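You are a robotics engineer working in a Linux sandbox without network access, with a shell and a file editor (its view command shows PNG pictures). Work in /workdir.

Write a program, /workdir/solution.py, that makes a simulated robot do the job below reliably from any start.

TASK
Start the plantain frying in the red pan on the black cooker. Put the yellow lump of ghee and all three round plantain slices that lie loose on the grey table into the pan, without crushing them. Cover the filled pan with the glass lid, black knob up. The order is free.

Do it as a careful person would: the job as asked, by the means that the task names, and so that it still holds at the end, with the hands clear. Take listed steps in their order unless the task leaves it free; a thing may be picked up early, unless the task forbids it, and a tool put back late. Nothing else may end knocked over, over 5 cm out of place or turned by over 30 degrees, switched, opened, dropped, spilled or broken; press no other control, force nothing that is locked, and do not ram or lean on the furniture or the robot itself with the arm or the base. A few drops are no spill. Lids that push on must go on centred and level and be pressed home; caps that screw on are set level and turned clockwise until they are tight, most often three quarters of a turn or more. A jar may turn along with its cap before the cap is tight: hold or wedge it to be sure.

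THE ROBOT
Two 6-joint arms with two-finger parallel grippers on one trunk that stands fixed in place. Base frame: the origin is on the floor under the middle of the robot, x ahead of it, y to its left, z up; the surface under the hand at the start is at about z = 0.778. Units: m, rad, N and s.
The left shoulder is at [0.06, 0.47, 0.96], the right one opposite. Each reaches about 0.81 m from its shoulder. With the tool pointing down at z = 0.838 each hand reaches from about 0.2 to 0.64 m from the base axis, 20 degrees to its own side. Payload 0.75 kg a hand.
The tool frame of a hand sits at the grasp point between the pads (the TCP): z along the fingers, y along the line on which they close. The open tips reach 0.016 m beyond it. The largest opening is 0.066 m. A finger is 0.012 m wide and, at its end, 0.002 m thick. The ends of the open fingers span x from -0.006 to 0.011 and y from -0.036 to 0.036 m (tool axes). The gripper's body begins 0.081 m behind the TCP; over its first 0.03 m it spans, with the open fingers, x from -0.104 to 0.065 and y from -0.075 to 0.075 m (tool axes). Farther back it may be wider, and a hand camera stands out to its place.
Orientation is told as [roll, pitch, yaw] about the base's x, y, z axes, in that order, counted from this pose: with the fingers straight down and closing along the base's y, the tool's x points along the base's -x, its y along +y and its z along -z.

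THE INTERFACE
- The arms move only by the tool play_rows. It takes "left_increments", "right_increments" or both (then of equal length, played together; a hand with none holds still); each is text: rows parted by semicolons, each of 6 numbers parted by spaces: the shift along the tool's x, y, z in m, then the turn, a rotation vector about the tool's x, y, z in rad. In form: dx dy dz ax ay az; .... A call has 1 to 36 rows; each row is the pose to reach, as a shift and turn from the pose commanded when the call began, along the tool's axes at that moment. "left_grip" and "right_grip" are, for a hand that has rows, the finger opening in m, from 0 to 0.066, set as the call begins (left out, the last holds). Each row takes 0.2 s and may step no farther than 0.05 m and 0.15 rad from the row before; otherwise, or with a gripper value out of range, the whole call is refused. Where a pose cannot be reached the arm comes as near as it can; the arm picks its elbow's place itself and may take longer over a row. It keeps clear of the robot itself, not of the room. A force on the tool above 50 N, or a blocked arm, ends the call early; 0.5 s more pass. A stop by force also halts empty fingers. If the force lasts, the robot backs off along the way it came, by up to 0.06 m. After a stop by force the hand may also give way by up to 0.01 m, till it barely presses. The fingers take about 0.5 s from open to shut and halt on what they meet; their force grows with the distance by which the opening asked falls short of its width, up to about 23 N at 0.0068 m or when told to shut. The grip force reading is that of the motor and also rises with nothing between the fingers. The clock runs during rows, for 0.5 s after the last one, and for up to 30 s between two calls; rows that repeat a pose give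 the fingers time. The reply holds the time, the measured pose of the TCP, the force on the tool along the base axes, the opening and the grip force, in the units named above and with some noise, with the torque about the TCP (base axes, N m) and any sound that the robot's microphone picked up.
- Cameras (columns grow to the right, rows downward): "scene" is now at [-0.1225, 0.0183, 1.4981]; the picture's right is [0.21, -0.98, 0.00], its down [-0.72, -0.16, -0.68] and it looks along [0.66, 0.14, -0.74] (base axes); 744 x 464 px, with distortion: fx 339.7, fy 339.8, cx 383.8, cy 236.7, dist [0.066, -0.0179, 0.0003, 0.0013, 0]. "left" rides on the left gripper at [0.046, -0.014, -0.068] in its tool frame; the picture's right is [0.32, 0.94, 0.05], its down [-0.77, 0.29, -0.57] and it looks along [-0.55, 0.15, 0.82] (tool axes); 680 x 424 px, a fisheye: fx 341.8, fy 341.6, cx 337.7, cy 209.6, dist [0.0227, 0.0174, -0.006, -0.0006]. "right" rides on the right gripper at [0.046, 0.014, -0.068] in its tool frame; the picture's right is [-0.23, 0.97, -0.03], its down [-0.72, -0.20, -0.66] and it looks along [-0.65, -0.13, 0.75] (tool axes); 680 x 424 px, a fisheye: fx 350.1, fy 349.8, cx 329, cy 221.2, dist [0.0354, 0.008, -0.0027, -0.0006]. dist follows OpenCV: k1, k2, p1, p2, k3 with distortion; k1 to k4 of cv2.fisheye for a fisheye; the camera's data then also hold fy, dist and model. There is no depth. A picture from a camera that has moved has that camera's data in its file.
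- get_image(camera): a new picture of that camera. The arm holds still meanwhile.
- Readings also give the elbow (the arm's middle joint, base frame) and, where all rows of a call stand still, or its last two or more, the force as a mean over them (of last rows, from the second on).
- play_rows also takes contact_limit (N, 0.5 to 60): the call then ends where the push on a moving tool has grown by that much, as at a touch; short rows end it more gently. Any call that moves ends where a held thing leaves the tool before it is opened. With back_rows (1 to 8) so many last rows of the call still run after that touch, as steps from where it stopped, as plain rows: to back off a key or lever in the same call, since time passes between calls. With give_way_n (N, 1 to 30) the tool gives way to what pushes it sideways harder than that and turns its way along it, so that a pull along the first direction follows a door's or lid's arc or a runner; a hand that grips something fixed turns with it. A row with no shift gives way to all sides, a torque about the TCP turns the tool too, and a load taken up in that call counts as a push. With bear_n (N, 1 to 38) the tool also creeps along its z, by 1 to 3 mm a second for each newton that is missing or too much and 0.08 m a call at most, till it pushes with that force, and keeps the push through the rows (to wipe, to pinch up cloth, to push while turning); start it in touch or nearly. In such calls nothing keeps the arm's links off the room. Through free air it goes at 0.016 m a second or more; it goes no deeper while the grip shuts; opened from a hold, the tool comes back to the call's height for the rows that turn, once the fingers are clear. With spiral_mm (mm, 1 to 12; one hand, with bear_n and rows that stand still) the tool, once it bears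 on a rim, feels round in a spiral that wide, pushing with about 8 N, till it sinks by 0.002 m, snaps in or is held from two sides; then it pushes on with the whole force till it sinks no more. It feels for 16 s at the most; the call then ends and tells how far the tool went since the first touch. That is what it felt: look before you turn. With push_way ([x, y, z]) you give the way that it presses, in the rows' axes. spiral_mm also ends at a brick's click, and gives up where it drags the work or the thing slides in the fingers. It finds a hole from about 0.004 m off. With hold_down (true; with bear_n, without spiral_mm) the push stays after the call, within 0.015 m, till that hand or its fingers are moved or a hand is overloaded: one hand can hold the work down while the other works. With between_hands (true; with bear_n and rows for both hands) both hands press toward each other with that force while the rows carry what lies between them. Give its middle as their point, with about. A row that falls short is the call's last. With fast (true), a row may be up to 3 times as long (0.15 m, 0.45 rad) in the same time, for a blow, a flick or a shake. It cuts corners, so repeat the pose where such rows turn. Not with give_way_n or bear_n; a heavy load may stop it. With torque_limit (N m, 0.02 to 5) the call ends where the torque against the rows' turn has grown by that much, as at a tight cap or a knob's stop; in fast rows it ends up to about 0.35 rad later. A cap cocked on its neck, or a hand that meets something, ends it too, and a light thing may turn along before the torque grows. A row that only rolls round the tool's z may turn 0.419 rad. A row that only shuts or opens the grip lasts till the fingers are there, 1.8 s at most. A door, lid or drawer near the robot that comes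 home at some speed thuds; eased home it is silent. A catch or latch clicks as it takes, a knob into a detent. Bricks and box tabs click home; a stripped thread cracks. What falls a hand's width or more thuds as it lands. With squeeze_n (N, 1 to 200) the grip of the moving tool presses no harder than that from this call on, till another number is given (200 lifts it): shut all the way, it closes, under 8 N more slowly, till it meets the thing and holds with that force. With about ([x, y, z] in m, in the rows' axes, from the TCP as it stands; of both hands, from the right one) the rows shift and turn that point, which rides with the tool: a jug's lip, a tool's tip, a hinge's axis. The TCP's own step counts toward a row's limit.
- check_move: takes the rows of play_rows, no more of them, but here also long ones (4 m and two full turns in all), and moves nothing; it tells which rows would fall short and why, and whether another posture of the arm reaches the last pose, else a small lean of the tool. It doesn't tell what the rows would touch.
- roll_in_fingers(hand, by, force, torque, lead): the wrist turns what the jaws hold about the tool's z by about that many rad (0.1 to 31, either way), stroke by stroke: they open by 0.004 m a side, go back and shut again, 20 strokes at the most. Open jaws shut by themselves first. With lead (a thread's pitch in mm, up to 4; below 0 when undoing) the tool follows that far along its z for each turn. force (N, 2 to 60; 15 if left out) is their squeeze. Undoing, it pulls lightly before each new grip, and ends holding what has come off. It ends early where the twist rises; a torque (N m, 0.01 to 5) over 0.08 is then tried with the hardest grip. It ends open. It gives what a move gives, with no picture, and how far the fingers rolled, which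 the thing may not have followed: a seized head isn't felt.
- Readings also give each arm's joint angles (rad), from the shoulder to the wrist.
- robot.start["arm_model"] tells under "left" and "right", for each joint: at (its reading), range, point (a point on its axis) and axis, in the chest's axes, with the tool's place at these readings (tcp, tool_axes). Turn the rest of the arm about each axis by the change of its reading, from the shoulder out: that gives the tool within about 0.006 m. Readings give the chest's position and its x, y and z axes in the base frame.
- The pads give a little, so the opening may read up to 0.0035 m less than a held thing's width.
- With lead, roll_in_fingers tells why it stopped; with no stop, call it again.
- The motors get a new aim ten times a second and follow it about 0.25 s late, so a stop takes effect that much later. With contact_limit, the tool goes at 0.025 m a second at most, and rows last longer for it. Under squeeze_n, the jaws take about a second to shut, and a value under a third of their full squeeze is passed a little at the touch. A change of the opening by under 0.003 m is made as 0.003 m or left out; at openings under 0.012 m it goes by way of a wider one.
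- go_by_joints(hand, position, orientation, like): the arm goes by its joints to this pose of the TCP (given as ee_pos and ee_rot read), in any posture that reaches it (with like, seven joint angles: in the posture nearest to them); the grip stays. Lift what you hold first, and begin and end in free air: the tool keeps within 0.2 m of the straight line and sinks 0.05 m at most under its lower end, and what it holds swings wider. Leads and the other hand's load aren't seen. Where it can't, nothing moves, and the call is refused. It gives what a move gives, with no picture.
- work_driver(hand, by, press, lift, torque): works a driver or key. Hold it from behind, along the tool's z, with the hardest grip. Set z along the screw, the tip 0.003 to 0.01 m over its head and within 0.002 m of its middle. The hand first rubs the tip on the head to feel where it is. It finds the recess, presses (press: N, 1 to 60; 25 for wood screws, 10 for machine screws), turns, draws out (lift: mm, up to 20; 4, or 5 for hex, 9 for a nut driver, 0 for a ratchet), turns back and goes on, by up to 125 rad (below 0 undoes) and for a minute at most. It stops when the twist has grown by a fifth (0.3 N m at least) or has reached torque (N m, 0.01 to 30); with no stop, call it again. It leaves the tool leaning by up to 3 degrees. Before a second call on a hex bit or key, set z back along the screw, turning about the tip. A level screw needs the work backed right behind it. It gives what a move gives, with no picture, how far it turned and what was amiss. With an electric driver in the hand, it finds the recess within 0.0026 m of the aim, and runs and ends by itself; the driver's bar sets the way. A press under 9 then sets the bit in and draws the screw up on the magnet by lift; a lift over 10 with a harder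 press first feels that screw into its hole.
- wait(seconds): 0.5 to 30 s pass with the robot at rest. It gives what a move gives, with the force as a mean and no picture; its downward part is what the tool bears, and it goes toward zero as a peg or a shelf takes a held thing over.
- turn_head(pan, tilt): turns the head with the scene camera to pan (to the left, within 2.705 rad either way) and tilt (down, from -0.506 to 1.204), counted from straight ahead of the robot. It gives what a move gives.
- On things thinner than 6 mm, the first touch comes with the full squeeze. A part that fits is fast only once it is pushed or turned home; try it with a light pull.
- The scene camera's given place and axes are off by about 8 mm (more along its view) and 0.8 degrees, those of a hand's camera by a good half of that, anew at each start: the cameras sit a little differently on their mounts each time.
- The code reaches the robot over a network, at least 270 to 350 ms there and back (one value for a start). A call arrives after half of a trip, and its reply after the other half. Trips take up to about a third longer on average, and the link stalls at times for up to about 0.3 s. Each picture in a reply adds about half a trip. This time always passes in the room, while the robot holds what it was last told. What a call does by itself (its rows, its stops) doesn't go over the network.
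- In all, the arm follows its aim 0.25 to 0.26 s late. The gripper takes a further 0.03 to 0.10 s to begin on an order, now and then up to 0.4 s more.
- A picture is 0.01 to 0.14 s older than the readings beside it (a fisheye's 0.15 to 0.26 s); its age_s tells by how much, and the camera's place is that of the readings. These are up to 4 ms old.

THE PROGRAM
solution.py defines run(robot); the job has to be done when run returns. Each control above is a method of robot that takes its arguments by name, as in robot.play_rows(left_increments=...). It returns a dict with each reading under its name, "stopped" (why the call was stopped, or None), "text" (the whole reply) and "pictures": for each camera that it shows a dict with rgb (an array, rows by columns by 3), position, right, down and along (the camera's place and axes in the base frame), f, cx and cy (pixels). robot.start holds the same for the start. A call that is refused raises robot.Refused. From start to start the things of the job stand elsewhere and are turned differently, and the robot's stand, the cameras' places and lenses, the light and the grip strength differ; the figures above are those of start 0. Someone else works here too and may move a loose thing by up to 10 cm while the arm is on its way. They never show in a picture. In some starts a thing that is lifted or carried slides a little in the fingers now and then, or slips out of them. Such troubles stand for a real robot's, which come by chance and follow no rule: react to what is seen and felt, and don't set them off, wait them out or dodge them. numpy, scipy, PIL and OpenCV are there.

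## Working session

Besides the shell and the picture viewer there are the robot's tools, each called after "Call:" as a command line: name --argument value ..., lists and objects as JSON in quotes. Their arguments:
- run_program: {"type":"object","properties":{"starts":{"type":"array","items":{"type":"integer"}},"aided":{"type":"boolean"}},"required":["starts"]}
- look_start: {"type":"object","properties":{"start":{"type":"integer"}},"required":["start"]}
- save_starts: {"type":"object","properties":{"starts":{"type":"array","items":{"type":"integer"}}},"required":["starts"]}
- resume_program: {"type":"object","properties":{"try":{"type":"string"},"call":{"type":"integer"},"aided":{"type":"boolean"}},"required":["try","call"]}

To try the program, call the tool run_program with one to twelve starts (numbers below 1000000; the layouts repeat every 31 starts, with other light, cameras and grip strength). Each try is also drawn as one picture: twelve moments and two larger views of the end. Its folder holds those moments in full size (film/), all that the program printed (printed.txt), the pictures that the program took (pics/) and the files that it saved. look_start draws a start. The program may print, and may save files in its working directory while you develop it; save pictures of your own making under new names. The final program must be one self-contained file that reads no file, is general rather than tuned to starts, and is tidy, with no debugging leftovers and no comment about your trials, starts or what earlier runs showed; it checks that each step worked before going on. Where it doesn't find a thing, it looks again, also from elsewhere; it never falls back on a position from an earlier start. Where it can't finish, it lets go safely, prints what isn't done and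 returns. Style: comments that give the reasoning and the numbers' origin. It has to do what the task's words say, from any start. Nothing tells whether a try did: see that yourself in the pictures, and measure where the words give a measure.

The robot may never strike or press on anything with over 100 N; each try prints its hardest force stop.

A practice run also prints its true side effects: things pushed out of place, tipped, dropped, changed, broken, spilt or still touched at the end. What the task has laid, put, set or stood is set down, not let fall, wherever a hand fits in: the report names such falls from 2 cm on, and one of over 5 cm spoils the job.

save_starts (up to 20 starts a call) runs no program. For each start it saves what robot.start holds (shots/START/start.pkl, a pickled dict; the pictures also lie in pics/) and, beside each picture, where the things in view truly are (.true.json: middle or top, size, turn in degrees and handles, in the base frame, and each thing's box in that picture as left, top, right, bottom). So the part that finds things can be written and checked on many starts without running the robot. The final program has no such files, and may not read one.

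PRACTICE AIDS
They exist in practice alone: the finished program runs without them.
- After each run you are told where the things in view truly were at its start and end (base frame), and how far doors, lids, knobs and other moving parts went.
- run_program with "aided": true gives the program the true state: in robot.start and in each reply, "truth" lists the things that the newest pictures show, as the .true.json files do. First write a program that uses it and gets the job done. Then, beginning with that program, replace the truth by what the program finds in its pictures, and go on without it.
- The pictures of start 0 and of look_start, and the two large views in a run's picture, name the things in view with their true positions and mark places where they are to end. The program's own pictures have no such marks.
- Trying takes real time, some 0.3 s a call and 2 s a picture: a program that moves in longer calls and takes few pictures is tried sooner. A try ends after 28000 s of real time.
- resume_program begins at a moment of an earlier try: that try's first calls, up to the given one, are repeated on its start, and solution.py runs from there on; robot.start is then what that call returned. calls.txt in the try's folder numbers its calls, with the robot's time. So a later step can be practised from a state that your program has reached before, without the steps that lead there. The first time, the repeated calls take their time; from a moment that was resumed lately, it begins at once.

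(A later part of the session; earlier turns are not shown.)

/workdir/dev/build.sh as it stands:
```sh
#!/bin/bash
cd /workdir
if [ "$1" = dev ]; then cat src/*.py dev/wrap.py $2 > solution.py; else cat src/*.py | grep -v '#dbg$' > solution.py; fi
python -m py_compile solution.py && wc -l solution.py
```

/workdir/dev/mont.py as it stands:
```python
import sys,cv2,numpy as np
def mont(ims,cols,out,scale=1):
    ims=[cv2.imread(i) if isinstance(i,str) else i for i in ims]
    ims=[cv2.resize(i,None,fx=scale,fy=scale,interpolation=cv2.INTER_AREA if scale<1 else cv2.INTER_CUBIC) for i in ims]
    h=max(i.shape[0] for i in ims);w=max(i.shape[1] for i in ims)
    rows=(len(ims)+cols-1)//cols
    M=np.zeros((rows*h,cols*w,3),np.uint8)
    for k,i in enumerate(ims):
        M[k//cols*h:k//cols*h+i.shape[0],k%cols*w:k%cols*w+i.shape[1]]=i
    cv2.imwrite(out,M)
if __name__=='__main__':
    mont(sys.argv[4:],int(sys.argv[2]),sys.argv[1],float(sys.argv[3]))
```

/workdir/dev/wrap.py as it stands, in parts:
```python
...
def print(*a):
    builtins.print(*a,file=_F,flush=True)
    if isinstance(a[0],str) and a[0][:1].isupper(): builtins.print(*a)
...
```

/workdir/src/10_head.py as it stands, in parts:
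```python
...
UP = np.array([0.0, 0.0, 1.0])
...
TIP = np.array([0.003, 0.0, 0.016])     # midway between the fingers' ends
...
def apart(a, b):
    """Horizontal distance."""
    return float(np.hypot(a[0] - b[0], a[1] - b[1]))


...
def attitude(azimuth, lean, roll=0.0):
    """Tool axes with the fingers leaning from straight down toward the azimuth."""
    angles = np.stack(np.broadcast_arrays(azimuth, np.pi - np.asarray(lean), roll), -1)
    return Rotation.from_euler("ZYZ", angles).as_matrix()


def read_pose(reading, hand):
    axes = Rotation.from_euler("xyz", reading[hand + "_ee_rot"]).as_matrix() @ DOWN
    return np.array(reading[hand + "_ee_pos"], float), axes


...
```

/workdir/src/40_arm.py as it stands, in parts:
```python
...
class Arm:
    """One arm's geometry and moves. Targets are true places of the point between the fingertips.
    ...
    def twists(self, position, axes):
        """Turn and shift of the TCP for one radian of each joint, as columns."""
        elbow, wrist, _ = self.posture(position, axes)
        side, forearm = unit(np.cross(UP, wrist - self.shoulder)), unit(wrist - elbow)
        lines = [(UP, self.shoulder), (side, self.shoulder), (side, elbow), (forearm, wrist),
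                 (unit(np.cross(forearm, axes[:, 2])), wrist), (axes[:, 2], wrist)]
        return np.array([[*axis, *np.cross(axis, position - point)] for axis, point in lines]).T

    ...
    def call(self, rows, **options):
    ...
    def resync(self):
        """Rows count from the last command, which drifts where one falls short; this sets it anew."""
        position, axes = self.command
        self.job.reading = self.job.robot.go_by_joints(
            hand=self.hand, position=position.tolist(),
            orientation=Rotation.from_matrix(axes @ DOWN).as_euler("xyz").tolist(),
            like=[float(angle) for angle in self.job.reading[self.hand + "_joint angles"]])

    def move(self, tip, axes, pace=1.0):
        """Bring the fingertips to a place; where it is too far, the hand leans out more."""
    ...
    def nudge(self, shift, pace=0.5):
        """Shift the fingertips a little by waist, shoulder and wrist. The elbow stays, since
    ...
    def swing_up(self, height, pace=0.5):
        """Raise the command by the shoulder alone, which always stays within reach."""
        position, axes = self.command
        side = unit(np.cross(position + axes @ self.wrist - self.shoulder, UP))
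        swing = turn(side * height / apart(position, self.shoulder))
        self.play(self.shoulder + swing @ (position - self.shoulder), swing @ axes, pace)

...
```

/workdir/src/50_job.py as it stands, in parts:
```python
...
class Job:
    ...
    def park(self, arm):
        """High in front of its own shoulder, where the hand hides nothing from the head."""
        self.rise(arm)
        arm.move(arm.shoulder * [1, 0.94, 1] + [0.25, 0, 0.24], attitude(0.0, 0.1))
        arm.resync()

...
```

Call:
run_program --starts '[0,2,3]' --aided true

```text
start 0: the program ran to its end; ended at 461 s after 284 calls; force stops 0; side effects: slice is still touched; picture: runs/008_start0/film.png
truly, at the start (base frame, m): ghee lump middle [0.621, -0.208, 0.786]; red kadai pan middle [0.397, 0.009, 0.883], turned -179.0 degrees; plantain slice middle [0.618, -0.288, 0.783]; plantain slice middle [0.593, -0.358, 0.784]; plantain slice middle [0.676, -0.249, 0.783]; glass pan lid middle [0.409, 0.426, 0.808], turned -154.0 degrees; lock key middle [0.298, -0.19, 0.837], slid to -0.0 (shut 0.0, open 0.001); timer key middle [0.323, -0.192, 0.837], slid to -0.0 (shut 0.0, open 0.001); down key middle [0.346, -0.193, 0.837], slid to -0.0 (shut 0.0, open 0.001); induction cooker middle [0.405, -0.039, 0.808], turned -2.0 degrees; up key middle [0.46, -0.198, 0.837], slid to -0.0 (shut 0.0, open 0.001); menu key middle [0.484, -0.199, 0.837], slid to -0.0 (shut 0.0, open 0.001)
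truly, at the end (base frame, m): ghee lump middle [0.621, -0.208, 0.786]; red kadai pan middle [0.397, 0.008, 0.883], turned -179.0 degrees; plantain slice middle [0.363, 0.027, 0.847]; plantain slice middle [0.377, -0.036, 0.848]; plantain slice middle [0.321, -0.435, 1.186]; glass pan lid middle [0.409, 0.426, 0.808], turned -154.0 degrees; socket switch middle [0.42, 0.776, 0.968], turned to 8.0 degrees (shut -8.0, open 8.0); induction cooker cord middle [0.434, 0.419, 0.804]; down key middle [0.346, -0.193, 0.837], slid to -0.0 (shut 0.0, open 0.001); timer key middle [0.323, -0.192, 0.837], slid to -0.0 (shut 0.0, open 0.001); induction cooker plug middle [0.494, 0.771, 0.968], turned -2.0 degrees; lock key middle [0.298, -0.19, 0.837], slid to -0.0 (shut 0.0, open 0.001)
truly, parts that move: lock key slides from 0 (shut) to 1 (open) mm: -0 at the start, -0 to -0 on the way, -0 at the end; timer key slides from 0 (shut) to 1 (open) mm: -0 at the start, -0 to -0 on the way, -0 at the end; down key slides from 0 (shut) to 1 (open) mm: -0 at the start, -0 to -0 on the way, -0 at the end; up key slides from 0 (shut) to 1 (open) mm: -0 at the start, -0 to -0 on the way, -0 at the end; menu key slides from 0 (shut) to 1 (open) mm: -0 at the start, -0 to -0 on the way, -0 at the end; power key slides from 0 (shut) to 1 (open) mm: -0 at the start, -0 to -0 on the way, -0 at the end; socket switch turns from -8 (shut) to 8 (open) degrees: 8 at the start, 8 to 8 on the way, 8 at the end
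Looking again: something stops the right hand on its way down.
Looking again: the fingers missed a piece of food.
Looking again: something stops the right hand on its way down.
Looking again: something stops the right hand on its way down.
Looking again: something stops the right hand on its way down.

start 2: the program ran to its end; ended at 390 s after 242 calls; force stops 0; side effects: none; picture: runs/008_start2/film.png
truly, at the start (base frame, m): ghee lump middle [0.621, -0.127, 0.795]; red kadai pan middle [0.383, 0.035, 0.892], turned -33.0 degrees; plantain slice middle [0.625, -0.207, 0.792]; plantain slice middle [0.606, -0.279, 0.793]; plantain slice middle [0.68, -0.162, 0.792]; glass pan lid middle [0.342, 0.489, 0.817], turned 108.0 degrees; lock key middle [0.297, -0.139, 0.846], slid to -0.0 (shut 0.0, open 0.001); timer key middle [0.322, -0.138, 0.846], slid to -0.0 (shut 0.0, open 0.001); down key middle [0.345, -0.137, 0.846], slid to -0.0 (shut 0.0, open 0.001); up key middle [0.459, -0.131, 0.846], slid to -0.0 (shut 0.0, open 0.001); induction cooker middle [0.39, 0.021, 0.817], turned 3.0 degrees; menu key middle [0.483, -0.13, 0.846], slid to -0.0 (shut 0.0, open 0.001); power key middle [0.509, -0.129, 0.846], slid to -0.0 (shut 0.0, open 0.001)
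truly, at the end (base frame, m): ghee lump middle [0.457, 0.026, -80.148]; red kadai pan middle [0.383, 0.035, 0.892], turned -33.0 degrees; plantain slice middle [0.392, -0.235, 0.791]; plantain slice middle [0.359, -0.007, 0.857]; plantain slice middle [0.314, -0.179, 0.792]; glass pan lid middle [0.342, 0.489, 0.817], turned 108.0 degrees; induction cooker cord middle [0.368, 0.478, 0.812]
truly, parts that move: lock key slides from 0 (shut) to 1 (open) mm: -0 at the start, -0 to -0 on the way, -0 at the end; timer key slides from 0 (shut) to 1 (open) mm: -0 at the start, -0 to -0 on the way, -0 at the end; down key slides from 0 (shut) to 1 (open) mm: -0 at the start, -0 to -0 on the way, -0 at the end; up key slides from 0 (shut) to 1 (open) mm: -0 at the start, -0 to -0 on the way, -0 at the end; menu key slides from 0 (shut) to 1 (open) mm: -0 at the start, -0 to -0 on the way, -0 at the end; power key slides from 0 (shut) to 1 (open) mm: -0 at the start, -0 to -0 on the way, -0 at the end
Looking again: something stops the right hand on its way down.
Looking again: something stops the right hand on its way down.

start 3: the program ran to its end; ended at 231 s after 154 calls; force stops 0; side effects: none; picture: runs/008_start3/film.png
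truly, at the start (base frame, m): ghee lump middle [0.671, -0.109, 0.784]; red kadai pan middle [0.456, 0.024, 0.881], turned -179.0 degrees; plantain slice middle [0.662, -0.189, 0.78]; plantain slice middle [0.632, -0.257, 0.782]; plantain slice middle [0.723, -0.154, 0.781]; glass pan lid middle [0.51, 0.547, 0.806], turned 55.0 degrees; lock key middle [0.35, -0.069, 0.835], slid to -0.0 (shut 0.0, open 0.001); timer key middle [0.374, -0.072, 0.835], slid to -0.0 (shut 0.0, open 0.001); down key middle [0.397, -0.075, 0.835], slid to -0.0 (shut 0.0, open 0.001); induction cooker middle [0.467, 0.074, 0.805], turned -6.0 degrees
truly, at the end (base frame, m): ghee lump middle [0.471, 0.001, 0.846]; red kadai pan middle [0.456, 0.024, 0.881], turned -179.0 degrees; plantain slice middle [0.432, 0.06, 0.844]; plantain slice middle [0.433, -0.019, 0.846]; plantain slice middle [0.493, 0.044, 0.845]; glass pan lid middle [0.51, 0.547, 0.806], turned 55.0 degrees
truly, parts that move: lock key slides from 0 (shut) to 1 (open) mm: -0 at the start, -0 to -0 on the way, -0 at the end; timer key slides from 0 (shut) to 1 (open) mm: -0 at the start, -0 to -0 on the way, -0 at the end; down key slides from 0 (shut) to 1 (open) mm: -0 at the start, -0 to -0 on the way, -0 at the end; up key slides from 0 (shut) to 1 (open) mm: -0 at the start, -0 to -0 on the way, -0 at the end; menu key slides from 0 (shut) to 1 (open) mm: -0 at the start, -0 to -0 on the way, -0 at the end; power key slides from 0 (shut) to 1 (open) mm: -0 at the start, -0 to -0 on the way, -0 at the end
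```

```bash
cd /workdir && grep -v '^      \.' runs/008_start2/trace.txt | grep -v '\[pic' | cut -c1-230 | head -90
```

```text
  rim scene 118 [-0.082   0.0551  0.    ] 0.1192
  rim scene 119 [-0.  0.  0.] 0.1184
  new food scene table [ 0.6282 -0.1871  0.7905] 43/48 y0.24
  new food scene table [ 0.6109 -0.2617  0.7905] 42/56 y0.31
tips {1: array([440, 107], dtype=int32), -1: array([220, 184], dtype=int32)} [ 1.4462 -0.9196  2.9925  7.7769  2.9418 -5.2321]
  rim right 70 [ 0.0059 -0.0165  0.    ] 0.1188
  filling [[ 0.0437  0.1754 -0.0563]]
  food shift [ 4.8013 -0.625   0.    ] matched 2 of 2
  new food right table [ 0.6811 -0.1522  0.7959] 38/45 y0.26
  food shift [ 0.8224 -3.5662  0.    ] matched 2 of 3
  new food right table [ 0.6229 -0.1189  0.7943] 41/56 y0.65
  food shift [0.5741 0.3665 0.    ] matched 4 of 4
  report survey table 0.1 corner [-1.3  8.8  0. ] pan [-2.3  7.3  2. ] [2.1 9.1 0.4] [ 2.1  9.6 -1.4] [1.5 7.4 0.8]
  easiest cost 0.18 room 0.0249
  plan swing -0.00 lean 0.18 roll 0.00 ahead 0.002 aside 0.000 width 0.041
  food shift [0. 0. 0.] matched 2 of 3
  report hover table 1.9 corner [-3.   8.3  1.9] pan [-3.5  6.2  3.6] [-0.1  8.6  2.2] [-0.2  8.9  0.5] [-0.9  6.9  2.8]
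  width 0.0404 soft False
  touch at [0.0011 0.     0.0054]
  before grip [ 0.0012  0.0003 -0.0062]
  gripped [ 0.0015 -0.0001 -0.0063] opening 0.0355 lump [0.0048 0.     0.0052]
  holds: share 1.00 opening 0.0355
  easiest cost -1.04 room 0.0190
  lay at [-0.022  -0.0381  0.    ] swing 0.00 lean 0.10 tilt 0.05
  rim scene 102 [0.0001 0.     0.    ] 0.1165
  holds: share 1.00 opening 0.0355
Looking again: something stops the right hand on its way down.
  rim scene 120 [0.0001 0.     0.    ] 0.1164
  new food scene table [ 0.6022 -0.2705  0.8015] 42/56 y0.32
  rim right 50 [-0.0017 -0.0008  0.    ] 0.1161
  filling []
  food shift [ 1.2198  0.3463 -0.    ] matched 1 of 1
  food shift [0. 0. 0.] matched 0 of 1
  food shift [1.1855 0.6997 0.    ] matched 1 of 1
  food shift [0. 0. 0.] matched 0 of 1
  new food right table [ 0.6742 -0.1571  0.8019] 36/44 y0.24
  food shift [-0.2241 -0.7873  0.    ] matched 1 of 2
  report survey table 9.1 corner [-5.8  8.6  8.5] pan [-4.8  3.7  8.7] [-2.   7.9  9. ]
  easiest cost 0.00 room 0.0640
  plan swing -0.00 lean 0.00 roll 0.00 ahead 0.002 aside 0.000 width 0.040
  food shift [0. 0. 0.] matched 1 of 1
  report hover table 8.8 corner [-5.5  8.7  8.2] pan [-4.6  3.9  8.4] [-1.6  7.9  8.7]
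  width 0.0383 soft False
  touch at [ 0.0031  0.001  -0.0056]
  before grip [ 0.0032  0.0011 -0.0016]
  gripped [ 0.0054 -0.0016  0.0009] opening 0.0333 lump [0.0095 0.     0.0108]
  holds: share 1.00 opening 0.0333
  easiest cost -1.12 room 0.0200
  lay at [-0.022  -0.0381  0.    ] swing 0.00 lean 0.00 tilt 0.01
  rim scene 102 [ 0.0001 -0.0001  0.    ] 0.1173
  holds: share 1.00 opening 0.0333
  release at [-0.0008 -0.0008 -0.0028]
  holds: share 0.00 opening 0.0493
  rim right 69 [-0.0011 -0.0014  0.    ] 0.1167
  filling [[-0.0223 -0.0407 -0.0557]
 [ 0.0412  0.1821 -0.0557]]
  rim scene 119 [0.0001 0.0001 0.    ] 0.1172
  new food scene table [ 0.3878 -0.2284  0.7975] 41/46 y0.21
  rim right 75 [ 0.0002 -0.0005  0.    ] 0.1173
  filling [[-0.0224 -0.0405 -0.0557]]
  food shift [0. 0. 0.] matched 0 of 1
  new food right table [ 0.6212 -0.1199  0.798 ] 42/54 y0.68
  new food right table [ 0.6786 -0.1566  0.798 ] 37/45 y0.26
  food shift [-1.6178 -2.6663  0.    ] matched 2 of 3
  food shift [1.5084 1.5743 0.    ] matched 2 of 3
  food shift [-0.7374 -1.4804 -0.    ] matched 2 of 3
  food shift [1.2129 1.3131 0.    ] matched 1 of 3
  new food right table [0.9859 0.0161 0.7977] 47/72 y0.43
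  report survey table 4.9 corner [-3.2  7.2  3.8] pan [-3.7  4.1  5.2] [-1.2  6.   3.7] [-2.3  4.7  5.7]
  easiest cost 0.49 room 0.0208
  plan swing -0.00 lean 0.49 roll 0.00 ahead 0.002 aside 0.000 width 0.037
  food shift [0. 0. 0.] matched 1 of 2
  report hover table 5.4 corner [-3.6  7.1  4.3] pan [-3.9  3.8  5.7] [-1.7  6.1  4.2] [-2.9  4.8  6. ]
  width 0.0363 soft False
  touch at [0.0001 0.0004 0.0001]
  before grip [-0.0006  0.0018  0.0003]
  gripped [-0.0003  0.0011 -0.0011] opening 0.0313 lump [0.003  0.     0.0111]
  holds: share 0.99 opening 0.0311
  easiest cost -0.41 room 0.0157
  lay at [0.    0.044 0.   ] swing 0.00 lean 0.45 tilt 0.03
  rim scene 105 [0.0001 0.0001 0.    ] 0.1173
  holds: share 0.91 opening 0.0311
Looking again: something stops the right hand on its way down.
  rim scene 119 [0.0001 0.     0.    ] 0.1173
  new food scene table [ 0.388  -0.2291  0.7985] 41/47 y0.20
  rim right 60 [ 0.0001 -0.0002  0.    ] 0.1174
  filling [[-0.0218 -0.0402 -0.0564]]
  food shift [0. 0. 0.] matched 0 of 1
  food shift [0. 0. 0.] matched 0 of 1
  report survey table 5.5 corner [-3.2  7.   4.5] pan [-3.6  3.8  5.8]
```

```bash
cd /workdir && grep -B9 'Looking again' runs/008_start0/trace.txt | cut -c1-210 | head -44
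```

```text
      . 41.3 r 6 cmd [ 0.6103 -0.3607  0.8457] err [-2.1  0.6 -2.6] [-0.2  0.5 -0.1] F [6.6, 1.0, 6.1] w 0.066 0.1 q [0.194, 0.852, 0.0, 0.953, 0.01, 1.326, -0.007] None
  [pic 9 call 28 right]
  food shift [0. 0. 0.] matched 1 of 4
  report hover table -0.6 corner [ 3.4 -2.9 -1. ] pan [ 7.9  0.6 -2.2] [ 7.3 -7.2 -2.1] [ 6.4 -4.7  0.6] [ 6.  -6.8  0.5] [ 6.2 -5.8 -0.9]
      . 43.1 r 2 cmd [ 0.6109 -0.363   0.8252] err [-3.6  2.3 -3.5] [-0.4  0.8 -0.1] F [6.5, 1.6, 5.2] w 0.066 0.0 q [0.192, 0.876, 0.0, 0.983, 0.016, 1.274, -0.012] None
  width 0.0383 soft False
      . 44.5 r 2 cmd [ 0.6145 -0.3653  0.8063] err [-4.2  0.7 -4.6] [-0.2  0.8  0.2] F [-3.3, 0.7, 4.3] w 0.066 0.0 q [0.183, 0.909, 0.0, 0.988, 0.019, 1.23, -0.023] None
      . 45.6 r 1 cmd [ 0.6148 -0.364   0.7994] err [-5.2 -0.6 -4.9] [-0.2  1.2  0. ] F [-24.1, -3.8, 5.4] w 0.066 0.0 q [0.183, 0.922, 0.0, 0.99, 0.019, 1.222, -0.023] None
      . 46.6 r 1 cmd [ 0.6159 -0.3627  0.7951] err [-5.3 -1.9 -1.1] [-0.3  1.2 -0.9] F [-3.8, -1.0, 11.5] w 0.066 0.0 q [0.183, 0.923, 0.0, 0.988, 0.019, 1.218, -0.009] None
Looking again: something stops the right hand on its way down.
--
      . 94.9 r 1 cmd [ 0.6175 -0.3657  0.7897] err [-7.7  2.9  3.8] [-0.2  2.  -1.3] F [-8.6, 1.5, 23.1] w 0.0655 0.0 q [0.185, 0.925, 0.0, 0.986, 0.023, 1.222, 0.009] None
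  before grip [ 0.0027 -0.0004  0.0006]
  [pic 16 call 66 right]
      . 101.6 r 2 cmd [ 0.6175 -0.3657  0.7897] err [-5.6 -8.7  3.7] [-0.8  1.8 -2.3] F [-35.2, -7.3, 18.2] w 0.0417 1.6 q [0.168, 0.922, 0.0, 0.991, 0.012, 1.216, 0.01] None
  gripped [ 0.0049 -0.012   0.0005] opening 0.0417 lump [0.0081 0.     0.0106]
  [pic 17 call 68 right]
      . 104.8 r 9 cmd [ 0.6339 -0.3627  0.8608] err [ -8.2  -2.7 -34.1] [-0.6  3.5 -0.2] F [-4.2, -1.7, -8.4] w 0.0283 0.0 q [0.176, 0.862, 0.0, 0.997, 0.023, 1.178, -0.021] None
  [pic 18 call 70 right]
  holds: share 0.05 opening 0.0283
Looking again: the fingers missed a piece of food.
--
  easiest cost -1.12 room 0.0200
  lay at [-0.022  -0.0381  0.    ] swing 0.00 lean 0.00 tilt 0.01
      . 184.1 r 29 cmd [ 0.385  -0.0176  1.0063] err [ 1.6 -1.1 -8.9] [-0.8  0.5 -0.4] F [-19.4, -26.4, -10.3] w 0.0342 1.7 q [0.937, 0.824, 0.0, 0.487, 0.019, 1.798, -0.019] None
  [pic 31 call 118 scene]
  rim scene 105 [0.0002 0.     0.    ] 0.1190
  [pic 32 call 119 right]
  holds: share 0.95 opening 0.0342
      . 187.6 r 7 cmd [ 0.3842 -0.0183  0.9027] err [ -2.4  -2.4 -26. ] [-2.1  1.4 -0.2] F [17.6, 24.4, 0.5] w 0.0342 2.0 q [0.942, 0.817, 0.0, 0.908, 0.019, 1.435, -0.017] None
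      . 188.7 r 1 cmd [ 0.3869 -0.0157  0.8942] err [ -4.   -3.6 -15.9] [-2.1  1.4 -0.1] F [-9.3, -15.3, -2.5] w 0.0342 1.7 q [0.942, 0.815, 0.0, 0.904, 0.019, 1.431, -0.017] None
Looking again: something stops the right hand on its way down.
--
      . 379.0 r 15 cmd [ 0.663  -0.2548  1.029 ] err [ -0.7  -0.8 -10.6] [-0.3  1.2  0. ] F [-6.9, -2.1, 1.1] w 0.066 0.1 q [0.337, 0.817, 0.0, 0.499, 0.017, 1.361, -0.012] None
      . 381.1 r 6 cmd [ 0.6638 -0.2548  0.8547] err [-2.9 -2.6 -7.2] [-0.3  0.6 -0.2] F [-0.8, -0.6, 4.8] w 0.066 0.0 q [0.337, 0.937, 0.0, 0.813, 0.016, 1.059, -0.009] None
  [pic 66 call 238 right]
  food shift [0. 0. 0.] matched 1 of 2
  report hover table 5.6 corner [-2.4 -4.3  4.3] pan [ 0.9 -0.6  5.9] [ 1.2 -4.1  4.4] [ 0.6 -4.9  6.6]
      . 383.4 r 2 cmd [ 0.6816 -0.2497  0.8371] err [ -4.3  -1.8 -11.5] [-0.3  1.1 -0.1] F [-32.5, -12.0, 0.3] w 0.066 0.0 q [0.337, 1.086, 0.0, 0.593, 0.012, 1.14, -0.009] None
  width 0.0364 soft False
      . 384.4 r 1 cmd [ 0.6858 -0.2481  0.823 ] err [ -5.6  -1.8 -12.5] [-0.6  1.8 -0. ] F [-31.1, -10.0, 2.3] w 0.066 0.0 q [0.337, 1.122, 0.0, 0.572, 0.012, 1.119, -0.01] None
      . 385.5 r 1 cmd [ 0.6871 -0.248   0.818 ] err [-2.9 -1.6 -8. ] [-0.4  0.9 -0.2] F [-3.2, -1.0, 3.3] w 0.066 0.1 q [0.337, 1.126, 0.0, 0.571, 0.01, 1.1, -0.009] None
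Looking again: something stops the right hand on its way down.
--
```

```bash
cd /workdir && grep -n 'soft True' runs/008_start2/trace.txt runs/008_start3/trace.txt; grep -B8 -A32 'soft True' runs/008_start2/trace.txt | sed 's/ q \[.*//' | cut -c1-200; echo; grep -m1 -B7 'touch at' runs/008_start2/trace.txt | cut -c1-200
```

```text
runs/008_start2/trace.txt:319:  width 0.0417 soft True
runs/008_start3/trace.txt:180:  width 0.0412 soft True
  plan swing 0.90 lean 0.60 roll 0.00 ahead 0.002 aside 0.000 width 0.041
      . 341.7 r 2 cmd [ 0.398  -0.2046  1.0153] err [  1.4  -1.  -14.4] [-1.6  1.8 -0.2] F [14.2, 10.5, 5.1] w 0.066 0.1
      . 344.4 r 9 cmd [ 0.6158 -0.1615  1.0308] err [ -2.4  -0.4 -11.1] [-0.8  1.  -0.1] F [-31.7, -11.0, -8.3] w 0.066 0.0
      . 346.5 r 6 cmd [ 0.6149 -0.161   0.8515] err [-3.7 -4.4 -8. ] [-0.6  0.9 -0. ] F [-15.6, -6.8, 3.6] w 0.066 0.0
  [pic 63 call 215 right]
  food shift [0. 0. 0.] matched 1 of 1
  report hover table 6.3 corner [-3.2  6.9  4.9] pan [-3.8  3.7  6.6] [-0.9  5.8  4.5]
      . 348.8 r 3 cmd [ 0.619  -0.1281  0.8417] err [-2.6 -3.8 -9.7] [-0.7  0.8  0.1] F [-31.0, -14.2, 0.6] w 0.066 0.2
  width 0.0417 soft True
      . 350.1 r 2 cmd [ 0.6216 -0.1245  0.8256] err [ -3.3  -4.7 -10.7] [-1.1  1.6 -0.3] F [-28.2, -13.6, 3.4] w 0.066 0.1
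      . 351.2 r 1 cmd [ 0.6222 -0.1235  0.8198] err [ -2.1  -4.6 -11.3] [-0.9  1.3 -0.1] F [0.0, -0.2, 3.0] w 0.066 0.1
      . 352.3 r 1 cmd [ 0.6209 -0.1235  0.8165] err [ -2.7  -4.6 -15.5] [-0.8  1.  -0.2] F [17.2, 7.4, 0.2] w 0.066 0.1
  before grip [-0.0004  0.0001 -0.0012]
  [pic 64 call 220 right]
      . 355.7 r 2 cmd [ 0.6209 -0.1235  0.8165] err [ -1.5  -3.5 -10.3] [-0.8  1.   0. ] F [-2.3, -1.5, 3.4] w 0.036 0.5
  gripped [0.0007 0.0012 0.004 ] opening 0.036 lump [0.0061 0.     0.0147]
  [pic 65 call 222 right]
      . 358.7 r 8 cmd [ 0.6314 -0.1188  0.8866] err [ -6.9  -4.9 -41.8] [-1.8  3.6  0. ] F [-3.2, -1.5, -8.4] w 0.0359 0.7
  [pic 66 call 224 right]
  holds: share 0.95 opening 0.0359
      . 361.4 r 6 cmd [ 0.6349 -0.1173  0.9762] err [ -0.3  -1.9 -42.7] [-1.9  3.6 -0.1] F [-2.1, -1.1, -8.4] w 0.0359 0.0
      . 363.1 r 4 cmd [ 0.6342 -0.1196  1.0297] err [  0.5   1.7 -40.5] [-2.   3.3  0.1] F [28.7, 12.7, 2.2] w 0.0359 0.2
  easiest cost -0.62 room 0.0213
  lay at [0.0381 0.022  0.    ] swing 0.00 lean 0.60 tilt 0.01
      . 367.8 r 19 cmd [0.4172 0.0572 1.0161] err [  0.   -2.8 -12.2] [-1.1  0.8  0.1] F [-14.3, -22.0, -7.2] w 0.0359 0.2
  [pic 67 call 228 scene]
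  rim scene 110 [-0.0001  0.      0.    ] 0.1172
  [pic 68 call 229 right]
  holds: share 0.95 opening 0.0359
      . 371.5 r 7 cmd [0.4152 0.0578 0.9168] err [ 1.2 -2.2 -4.3] [-0.6  0.3 -0.4] F [2.6, 3.0, 6.8] w 0.0359 0.8
      . 372.8 r 2 cmd [0.4142 0.0605 0.8957] err [ 1.6 -2.9 -4.1] [-0.4  0.2 -0.4] F [3.3, 4.0, 4.8] w 0.0359 0.2
      . 373.8 r 1 cmd [0.4136 0.0613 0.8871] err [ 1.2 -4.1 -6.4] [-0.8  0.4 -0.3] F [-3.8, -5.3, 3.0] w 0.0359 0.9
      . 374.9 r 1 cmd [0.4139 0.0626 0.8837] err [ 0.2 -5.2 -8.4] [-1.2  0.7 -0.2] F [-6.9, -11.0, 2.3] w 0.0359 0.1
  release at [-0.0011 -0.0011 -0.002 ]
  [pic 69 call 234 right]
      . 377.0 r 2 cmd [0.4139 0.0626 0.8837] err [-0.6 -4.9 -8.2] [-1.2  0.7  0. ] F [-9.8, -17.0, 1.0] w 0.0519 0.1
      . 379.7 r 9 cmd [0.4163 0.0568 1.0365] err [  0.7   0.6 -25.6] [-2.2  1.1  0.1] F [-6.6, -11.8, -9.1] w 0.0519 0.0
  [pic 70 call 237 right]
  holds: share 0.00 opening 0.0519
      . 381.7 r 2 cmd [0.4163 0.0568 1.0365] err [  0.1   0.2 -22.3] [-2.2  1.2  0. ] F [-11.1, -15.6, -9.5] w 0.0658 0.0
      . 383.6 r 5 cmd [ 0.352  -0.0356  1.07  ] err [  4.7   4.  -24.6] [-1.8  1.3  0.1] F [16.3, 24.3, 8.8] w 0.0658 0.1

      . 42.8 r 2 cmd [ 0.6285 -0.2025  0.8442] err [ -3.3  -1.7 -10.1] [-0.5  0.9  0.1] F [-31.7, -14.6, 0.2] w 0.066 0.0 q [0.454, 1.091, 0.0, 0.529, -0.044, 1.365, -0.005] None
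  width 0.0404 soft False
      . 44.1 r 2 cmd [ 0.632  -0.2006  0.8295] err [ -3.2  -1.4 -10.9] [-0.4  1.   0.3] F [11.8, 5.4, 4.0] w 0.066 0.1 q [0.454, 1.122, 0.0, 0.517, -0.042, 1.333, -0.005] None
      . 45.2 r 1 cmd [ 0.6319 -0.2009  0.8241] err [-2.9 -0.9 -9.2] [-0.2  0.7  0.3] F [10.1, 4.9, 3.9] w 0.066 0.0 q [0.454, 1.122, 0.0, 0.531, -0.042, 1.319, -0.005] None
      . 46.3 r 1 cmd [ 0.6315 -0.2013  0.8209] err [-3.  -1.4 -9.6] [-0.5  1.   0.1] F [-27.9, -12.8, 1.5] w 0.066 0.0 q [0.454, 1.138, 0.0, 0.51, -0.044, 1.335, 0.0] None
      . 47.6 r 1 cmd [ 0.6317 -0.2009  0.8192] err [-2.9 -1.9 -9.4] [-0.5  1.   0. ] F [-16.5, -7.0, 2.4] w 0.066 0.1 q [0.454, 1.143, 0.0, 0.506, -0.044, 1.335, 0.0] None
      . 48.7 r 1 cmd [ 0.6317 -0.2009  0.8162] err [-2.  -1.3 -6.2] [-0.5  0.6  0. ] F [-3.6, -2.7, 4.5] w 0.066 0.0 q [0.454, 1.143, 0.0, 0.506, -0.044, 1.33, 0.0] None
  touch at [0.0011 0.     0.0054]
```

```bash
cd /workdir && ls runs/008_start2/pics | tail -24 | grep png | tr '\n' ' '; ls runs/008_start3/pics | tail -24 | grep png | tr '\n' ' '; python dev/mont.py dev/m1.png 4 0.6 $(ls runs/008_start2/pics/*.png | tail -9 | grep -v scene) $(ls runs/008_start3/pics/*.png | tail -9| grep -v scene)
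```

```text
236_right.png 240_right.png 244_right.png 248_right.png 253_right.png 256_right.png 258_right.png 262_scene.png 263_right.png 268_right.png 271_right.png 274_right.png 142_right.png 148_right.png 150_right.png 152_right.png 157_scene.png 158_right.png 163_right.png 167_right.png 170_right.png 173_scene.png 175_right.png 178_right.png 
```

View /workdir/dev/m1.png

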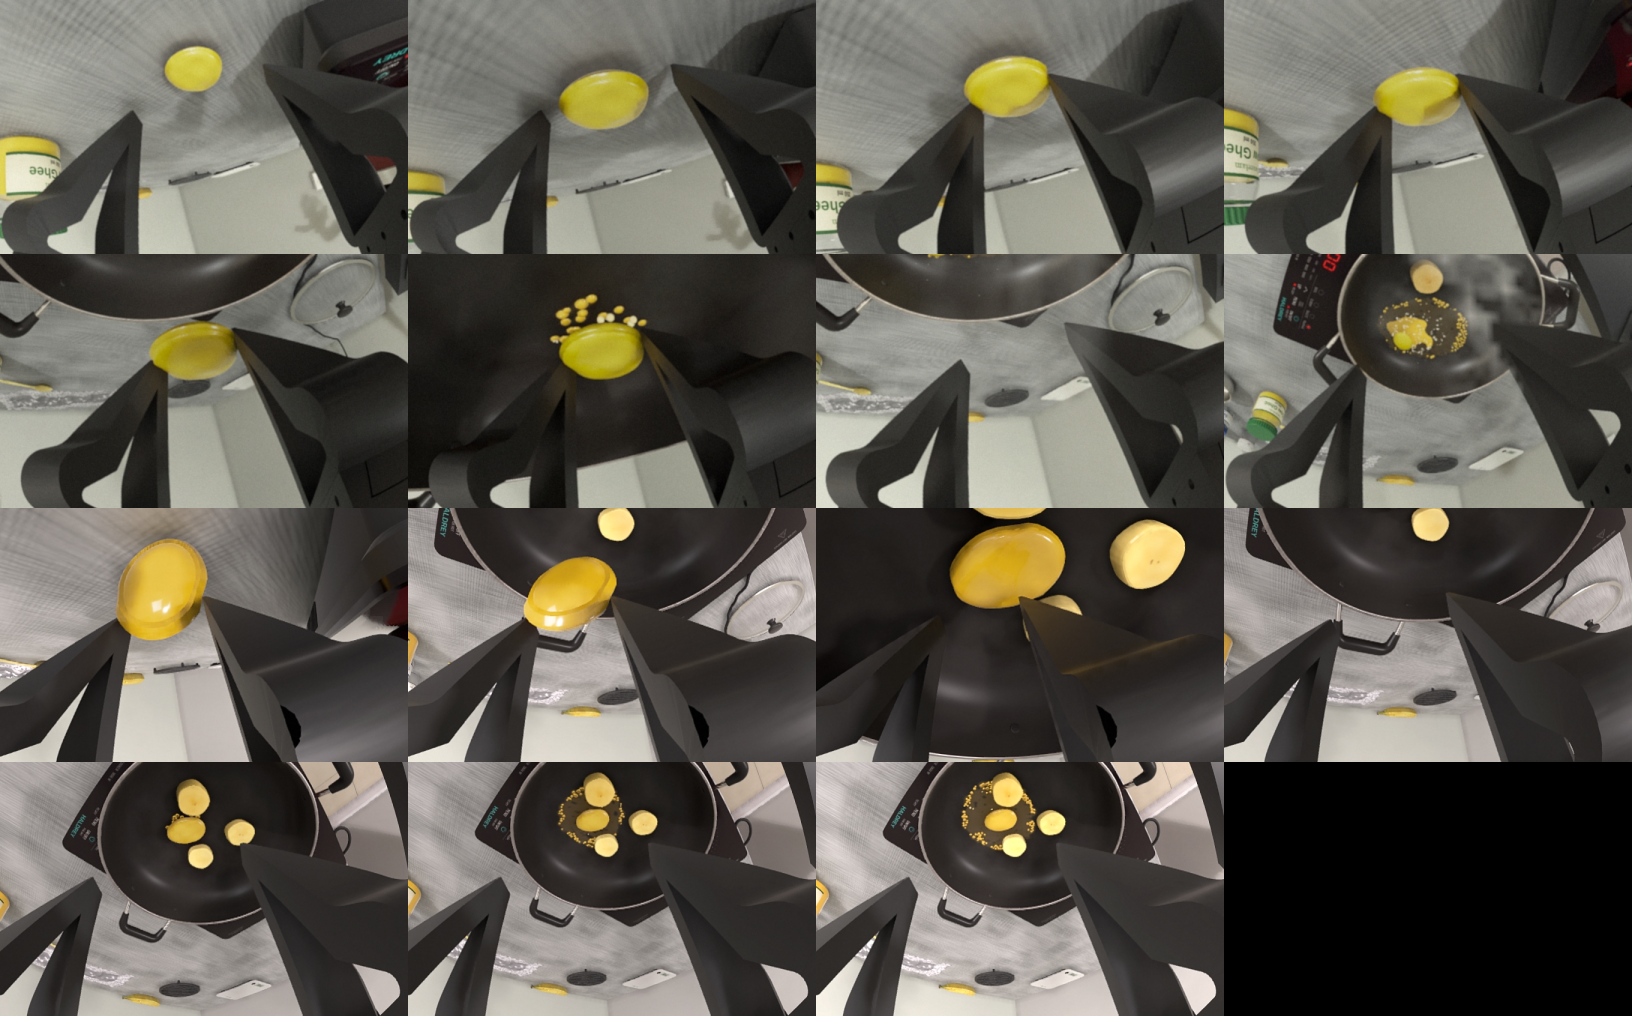

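```bash
cd /workdir
cat > dev/e1.py <<'E'
def _run(robot):
    J=Job(robot);A=J.right;J.park(J.left);J.park(A)
    def show(tag):
        r=J.reading;p,R=read_pose(r,'right');F=np.array(r['right_force']);T=np.array(r['right_ft_torque']);tw=A.twists(p,R)
        tau=tw.T@np.r_[T,F]
        print('  %s z %.4f lag %5.1f'%(tag,(p+R@TIP)[2],1000*(p-A.command[0])[2]),'tau',np.round(tau,2),'q',r['right_joint angles'])
    for X,lean in (([.42,-.47,.80],0.0),([.70,-.47,.90],0.25),([.70,-.47,.90],0.5)):
        X=np.array(X);A.move(X+[0,0,.2],attitude(0,lean));show('hi');A.move(X+[0,0,.02],attitude(0,lean));show('mv')
        for i in range(3): A.call(np.zeros((1,6)));show('zero')
        J.reading=robot.wait(seconds=1);show('wait')
        for i in range(17 if lean==0 else 6): A.nudge(-.003*UP);show('nudge')
        if lean==0:
            for i in range(8): A.swing_up(.004);show('up')
        else:
            A.resync();show('sync');A.resync();show('sync');A.call(np.zeros((1,6)));show('zero')
        A.move(X+[0,0,.2],attitude(0,lean))
E
dev/build.sh dev dev/e1.py
```

```text
1251 solution.py
```

Call:
run_program --starts '[2]'

```text
start 2: the program ran to its end; ended at 37 s after 27 calls; force stops 1, the hardest at 50 N; side effects: none; picture: runs/009_start2/film.png
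truly, at the start (base frame, m): ghee lump middle [0.621, -0.127, 0.795]; red kadai pan middle [0.383, 0.035, 0.892], turned -33.0 degrees; plantain slice middle [0.625, -0.207, 0.792]; plantain slice middle [0.606, -0.279, 0.793]; plantain slice middle [0.68, -0.162, 0.792]; glass pan lid middle [0.342, 0.489, 0.817], turned 108.0 degrees; lock key middle [0.297, -0.139, 0.846], slid to -0.0 (shut 0.0, open 0.001); timer key middle [0.322, -0.138, 0.846], slid to -0.0 (shut 0.0, open 0.001); down key middle [0.345, -0.137, 0.846], slid to -0.0 (shut 0.0, open 0.001); up key middle [0.459, -0.131, 0.846], slid to -0.0 (shut 0.0, open 0.001); induction cooker middle [0.39, 0.021, 0.817], turned 3.0 degrees; menu key middle [0.483, -0.13, 0.846], slid to -0.0 (shut 0.0, open 0.001); power key middle [0.509, -0.129, 0.846], slid to -0.0 (shut 0.0, open 0.001)
truly, at the end (base frame, m): ghee lump middle [0.621, -0.127, 0.795]; red kadai pan middle [0.383, 0.035, 0.892], turned -33.0 degrees; plantain slice middle [0.625, -0.207, 0.792]; plantain slice middle [0.606, -0.279, 0.793]; plantain slice middle [0.68, -0.162, 0.792]; glass pan lid middle [0.342, 0.489, 0.817], turned 108.0 degrees; steel serving plate middle [0.652, -0.569, 0.799], turned -93.0 degrees; spoon rest middle [0.669, -0.381, 0.801], turned 160.0 degrees; down key middle [0.345, -0.137, 0.846], slid to -0.0 (shut 0.0, open 0.001); menu key middle [0.483, -0.13, 0.846], slid to -0.0 (shut 0.0, open 0.001); timer key middle [0.322, -0.138, 0.846], slid to -0.0 (shut 0.0, open 0.001); lock key middle [0.297, -0.139, 0.846], slid to -0.0 (shut 0.0, open 0.001); wooden spatula middle [0.7, -0.729, 0.792], turned 5.0 degrees; spoon middle [0.814, -0.55, 0.796], turned 91.0 degrees; induction cooker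 cord middle [0.368, 0.478, 0.812]; cashew bowl middle [0.84, -0.304, 0.807], turned -132.0 degrees
truly, parts that move: lock key slides from 0 (shut) to 1 (open) mm: -0 at the start, -0 to -0 on the way, -0 at the end; timer key slides from 0 (shut) to 1 (open) mm: -0 at the start, -0 to -0 on the way, -0 at the end; down key slides from 0 (shut) to 1 (open) mm: -0 at the start, -0 to -0 on the way, -0 at the end; up key slides from 0 (shut) to 1 (open) mm: -0 at the start, -0 to -0 on the way, -0 at the end; menu key slides from 0 (shut) to 1 (open) mm: -0 at the start, -0 to -0 on the way, -0 at the end; power key slides from 0 (shut) to 1 (open) mm: -0 at the start, -0 to -0 on the way, -0 at the end
Crash Traceback (most recent call last):
  File "solution.py", line 1233, in run
    try: _run(_Robot(robot))
         ~~~~^^^^^^^^^^^^^^^
  File "solution.py", line 1246, in _run
    for i in range(17 if lean==0 else 6): A.nudge(-.003*UP);show('nudge')
                                          ~~~~~~~^^^^^^^^^^
  File "solution.py", line 678, in nudge
    self.play(position, axes, pace)
    ~~~~~~~~~^^^^^^^^^^^^^^^^^^^^^^
  File "solution.py", line 642, in play
    self.call(ease[:, None] * whole)
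    ~~~~~~~~~^^^^^^^^^^^^^^^^^^^^^^^
  File "solution.py", line 629, in call
    raise Trouble(f"the {self.hand} arm halted: {self.job.reading['stopped'] or 'short'}")
<run_path>.Trouble: the right arm halted: stopped in row 1 (right hand): the force on the tool passed its limit at 50 N (the readings are from after the stop); the commanded pose is now the measured one
```

```bash
cd /workdir && grep -v '^      \.' runs/009_start2/trace.txt | sed 's/  */ /g' | cut -c1-200
```

```text
 hi z 0.9994 lag -0.6 tau [ 0.17 -1.54 -1.01 0.15 0.5 -0.02] q [0.005, 0.023, 0.0, 1.693, -0.002, 1.433, 0.003]
 mv z 0.8206 lag 0.6 tau [-0.11 -2.37 -2.1 -0.2 -0.12 -0.07] q [0.002, 0.271, 0.0, 2.016, -0.003, 0.857, 0.0]
 zero z 0.8202 lag 0.2 tau [ 0.27 -2.28 -2.2 -0.01 -0.21 -0.05] q [0.002, 0.272, 0.0, 2.016, -0.003, 0.855, 0.0]
 zero z 0.8202 lag 0.2 tau [ 0.23 -2.49 -2.52 0.04 -0.32 -0.01] q [0.002, 0.272, 0.0, 2.016, -0.003, 0.855, 0.0]
 zero z 0.8202 lag 0.2 tau [ 0.01 -2.49 -2.29 -0.12 -0.16 -0.05] q [0.002, 0.272, 0.0, 2.016, -0.003, 0.855, 0.0]
 wait z 0.8201 lag 0.1 tau [ 0.14 -2.32 -2.35 -0.1 -0.28 -0.07] q [0.002, 0.272, 0.0, 2.016, -0.003, 0.855, 0.0]
 nudge z 0.8169 lag -0.1 tau [-0.06 -2.41 -2.18 -0.16 -0.16 -0.05] q [0.002, 0.279, 0.0, 2.019, -0.003, 0.846, 0.0]
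 nudge z 0.8138 lag -0.2 tau [ 0.32 -2.18 -2.15 -0.02 -0.21 -0.07] q [0.002, 0.286, 0.0, 2.021, -0.003, 0.836, 0.0]
 nudge z 0.8092 lag -1.8 tau [ 0.02 -0.85 1.37 0.09 1.07 0.02] q [0.002, 0.298, 0.0, 2.021, -0.003, 0.838, 0.0]
 nudge z 0.8070 lag -1.1 tau [-0.41 -1.13 0.18 -0.1 0.8 0.01] q [0.002, 0.305, 0.0, 2.021, -0.003, 0.833, 0.0]
 nudge z 0.8045 lag -0.6 tau [ 0.15 -1.56 -0.5 0.14 0.57 0.03] q [0.002, 0.312, 0.0, 2.021, -0.003, 0.824, 0.0]
 nudge z 0.8011 lag -1.0 tau [-0.22 -1.25 0.66 -0.09 1.16 -0. ] q [0.002, 0.321, 0.0, 2.021, -0.003, 0.824, 0.0]
 nudge z 0.7975 lag -1.5 tau [-0.2 -0.79 1.05 -0.1 1.22 -0.02] q [0.002, 0.33, 0.0, 2.021, -0.003, 0.817, 0.0]
 nudge z 0.7953 lag -0.7 tau [-0.22 -1.6 -0.66 -0.11 0.44 -0.03] q [0.002, 0.337, 0.0, 2.021, -0.003, 0.808, 0.0]
 nudge z 0.7914 lag -1.6 tau [-0.33 -1.01 0.83 -0.18 0.78 -0.03] q [0.002, 0.347, 0.0, 2.021, -0.003, 0.799, 0.0]
 nudge z 0.7889 lag -1.1 tau [-0.07 -0.82 0.9 0. 1.14 0.03] q [0.002, 0.354, 0.0, 2.021, -0.003, 0.798, 0.0]
 nudge z 0.7878 lag 0.8 tau [-0.2 -3.04 -0.33 -0.05 1.23 0.13] q [0.002, 0.356, 0.0, 2.021, -0.003, 0.794, 0.005]
 nudge z 0.7876 lag 3.6 tau [-0.37 -5.24 -1.31 -0.11 1.48 0.27] q [0.002, 0.358, 0.0, 2.021, -0.003, 0.791, 0.012]
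 nudge z 0.7877 lag 6.7 tau [ 0.07 -6.74 -0.74 -0.04 2.41 0.3 ] q [0.002, 0.358, 0.0, 2.021, -0.005, 0.791, 0.017]
 nudge z 0.7875 lag 9.5 tau [ 0.18 -7.93 -0.6 -0. 2.98 0.41] q [0.002, 0.358, 0.0, 2.021, -0.005, 0.787, 0.024]
 nudge z 0.7872 lag 12.2 tau [ 0.05 -9.34 -0.44 -0.02 3.61 0.51] q [0.002, 0.358, 0.0, 2.021, -0.005, 0.787, 0.03]
 nudge z 0.7870 lag 15.0 tau [ 0.1 -11.1 -0.56 0.04 4.27 0.64] q [0.002, 0.36, 0.0, 2.021, -0.005, 0.784, 0.037]
Crash Traceback (most recent call last):
 File "solution.py", line 1233, in run
 try: _run(_Robot(robot))
 ~~~~^^^^^^^^^^^^^^^
 File "solution.py", line 1246, in _run
 for i in range(17 if lean==0 else 6): A.nudge(-.003*UP);show('nudge')
 ~~~~~~~^^^^^^^^^^
 File "solution.py", line 678, in nudge
 self.play(position, axes, pace)
 ~~~~~~~~~^^^^^^^^^^^^^^^^^^^^^^
 File "solution.py", line 642, in play
 self.call(ease[:, None] * whole)
 ~~~~~~~~~^^^^^^^^^^^^^^^^^^^^^^^
 File "solution.py", line 629, in call
 raise Trouble(f"the {self.hand} arm halted: {self.job.reading['stopped'] or 'short'}")
<run_path>.Trouble: the right arm halted: stopped in row 1 (right hand): the force on the tool passed its limit at 50 N (the readings are from after the stop); the commanded pose is now the measured o
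```

```bash
cd /workdir && cat > dev/c3.py <<'E'
import sys,glob,pickle,time,os,types
for f in sorted(glob.glob('src/[1-4]*.py')): exec(open(f).read())
np.set_printoptions(precision=1,suppress=True,linewidth=200)
for d in sys.argv[1:]:
    L=pickle.load(open(d+'/log.pkl','rb'));A=Arm(types.SimpleNamespace(reading=L[0][2]),'right');print(d)
    z0=0;line='';n=0
    for nme,k,r in L:
        if 'right_ee_pos' not in r: continue
        p,R=read_pose(r,'right');tau=A.twists(p,R).T@np.r_[r['right_ft_torque'],r['right_force']]
        if p[2]<z0+.001 and p[2]<.92 and 'right_grip' not in k: line+=' %.0f:%.1f/%.1f'%(1000*(z0-p[2]),tau[1],tau[2])
        elif line:
            n+=1
            if n<9: print('  r%.2f'%apart(p,A.shoulder),line)
            line=''
        z0=p[2]
E
python dev/c3.py runs/008_start0 runs/008_start2 runs/008_start3
```

```text
runs/008_start0
  r0.58  165:-3.8/-3.2 21:-3.4/-3.0 20:-1.5/0.1 7:1.3/6.0 0:-5.1/-1.4
  r0.56  166:-1.2/0.4 18:-3.4/-3.2 20:-3.3/-3.0 9:-1.6/-0.3 1:-0.6/4.0 0:-4.5/0.8 0:-2.3/5.9 0:-4.7/4.7 0:-6.2/3.2 0:-7.2/3.5 0:-7.7/3.7 -0:-10.4/-3.0
  r0.55  165:-3.5/-3.0 19:-3.9/-3.3 23:0.6/3.2 4:-2.3/-1.0 3:-3.8/-3.2 4:-1.1/0.4 2:-2.4/-1.0 0:-1.3/3.0 -0:-2.1/-1.7
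  r0.55  121:-2.4/-7.1
  r0.47  160:-3.0/-3.4 20:0.2/4.4 17:-0.3/3.6 7:-0.9/2.4 5:-0.5/3.4 3:-0.5/3.5 1:-1.4/3.4 -1:1.4/3.8
  r0.55  93:-3.0/-3.0 25:-1.0/1.0 6:-1.8/-0.3 2:-2.3/-1.3 7:2.0/5.6
  r0.60  173:4.8/7.6 15:-4.1/-3.0 20:-5.0/-3.7 6:-3.7/-2.8 6:2.9/5.3 3:1.6/4.1 -0:-3.7/-1.9 -0:1.6/2.3
  r0.59  104:4.8/7.4 15:-3.9/-3.1 13:1.9/4.0 6:4.5/7.1
runs/008_start2
  r0.63  171:3.7/7.2 19:3.9/6.9 15:-4.0/-3.8 4:-3.7/-3.4 4:3.4/6.1 2:1.3/3.2 -0:-1.8/-0.1 7:-5.9/-7.0
  r0.56  120:-2.3/-6.8 -0:-1.6/-3.1
  r0.59  172:2.6/5.7 16:-3.4/-2.7 21:0.0/2.5 8:3.8/7.3 1:3.0/6.3 1:-0.8/1.6 2:-2.3/-1.1 4:-0.3/1.8 1:-3.9/-3.0 2:-0.8/1.8 0:1.2/5.8 0:-6.2/-5.4
  r0.57  102:2.8/5.8 19:2.4/5.5 6:-1.0/1.5 3:-1.5/0.1 7:3.6/6.7
  r0.69  171:-3.6/-2.4 20:3.1/6.4 14:3.2/6.2 6:2.9/6.0 -1:-1.7/0.1 7:3.7/6.3 3:0.6/3.1 -1:-3.1/-1.3 -0:-2.9/-2.8
  r0.63  119:-2.2/-5.8 -0:1.3/3.1
  r0.66  176:0.0/3.0 12:3.7/6.5 17:2.7/5.8 6:-1.6/-0.7 7:-2.8/-3.9
  r0.64  91:-4.1/-3.3 21:-3.0/-2.8 11:-1.2/0.7 5:0.1/3.0
runs/008_start3
  r0.62  174:3.5/6.4 18:0.9/3.1 19:2.9/5.1 7:-2.9/-2.5 4:2.5/4.0 0:-1.0/0.5
  r0.60  104:4.3/7.2 20:3.9/6.8 7:3.8/6.5 3:-2.1/-1.4 2:-1.8/-1.2
  r0.67  171:3.6/7.0 23:3.8/6.4 8:-0.4/1.6 9:0.7/3.2 4:-0.3/1.8 0:-4.5/-3.2 5:2.8/5.8 0:-1.3/0.6 2:3.5/4.8
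  r0.65  96:-1.6/0.1 25:2.9/6.1 5:4.3/6.9 -1:-3.8/-2.7 10:2.8/5.5
  r0.73  181:-3.9/-3.1 11:1.6/4.9 11:-3.3/-2.4 7:-3.2/-2.8 7:0.5/3.8 3:0.0/3.4 0:-3.4/-1.5 1:1.2/2.6
  r0.67  69:-3.7/-3.1 22:-2.2/-0.4 9:-2.6/-0.7 4:-1.3/1.2
  r0.70  180:-3.7/-2.9 9:1.2/4.9 14:-2.2/-0.2 4:-4.3/-3.2 9:-0.6/1.2
  r0.64  88:-3.4/-2.7 24:-0.7/0.6 6:2.3/5.9 4:2.5/5.7
```

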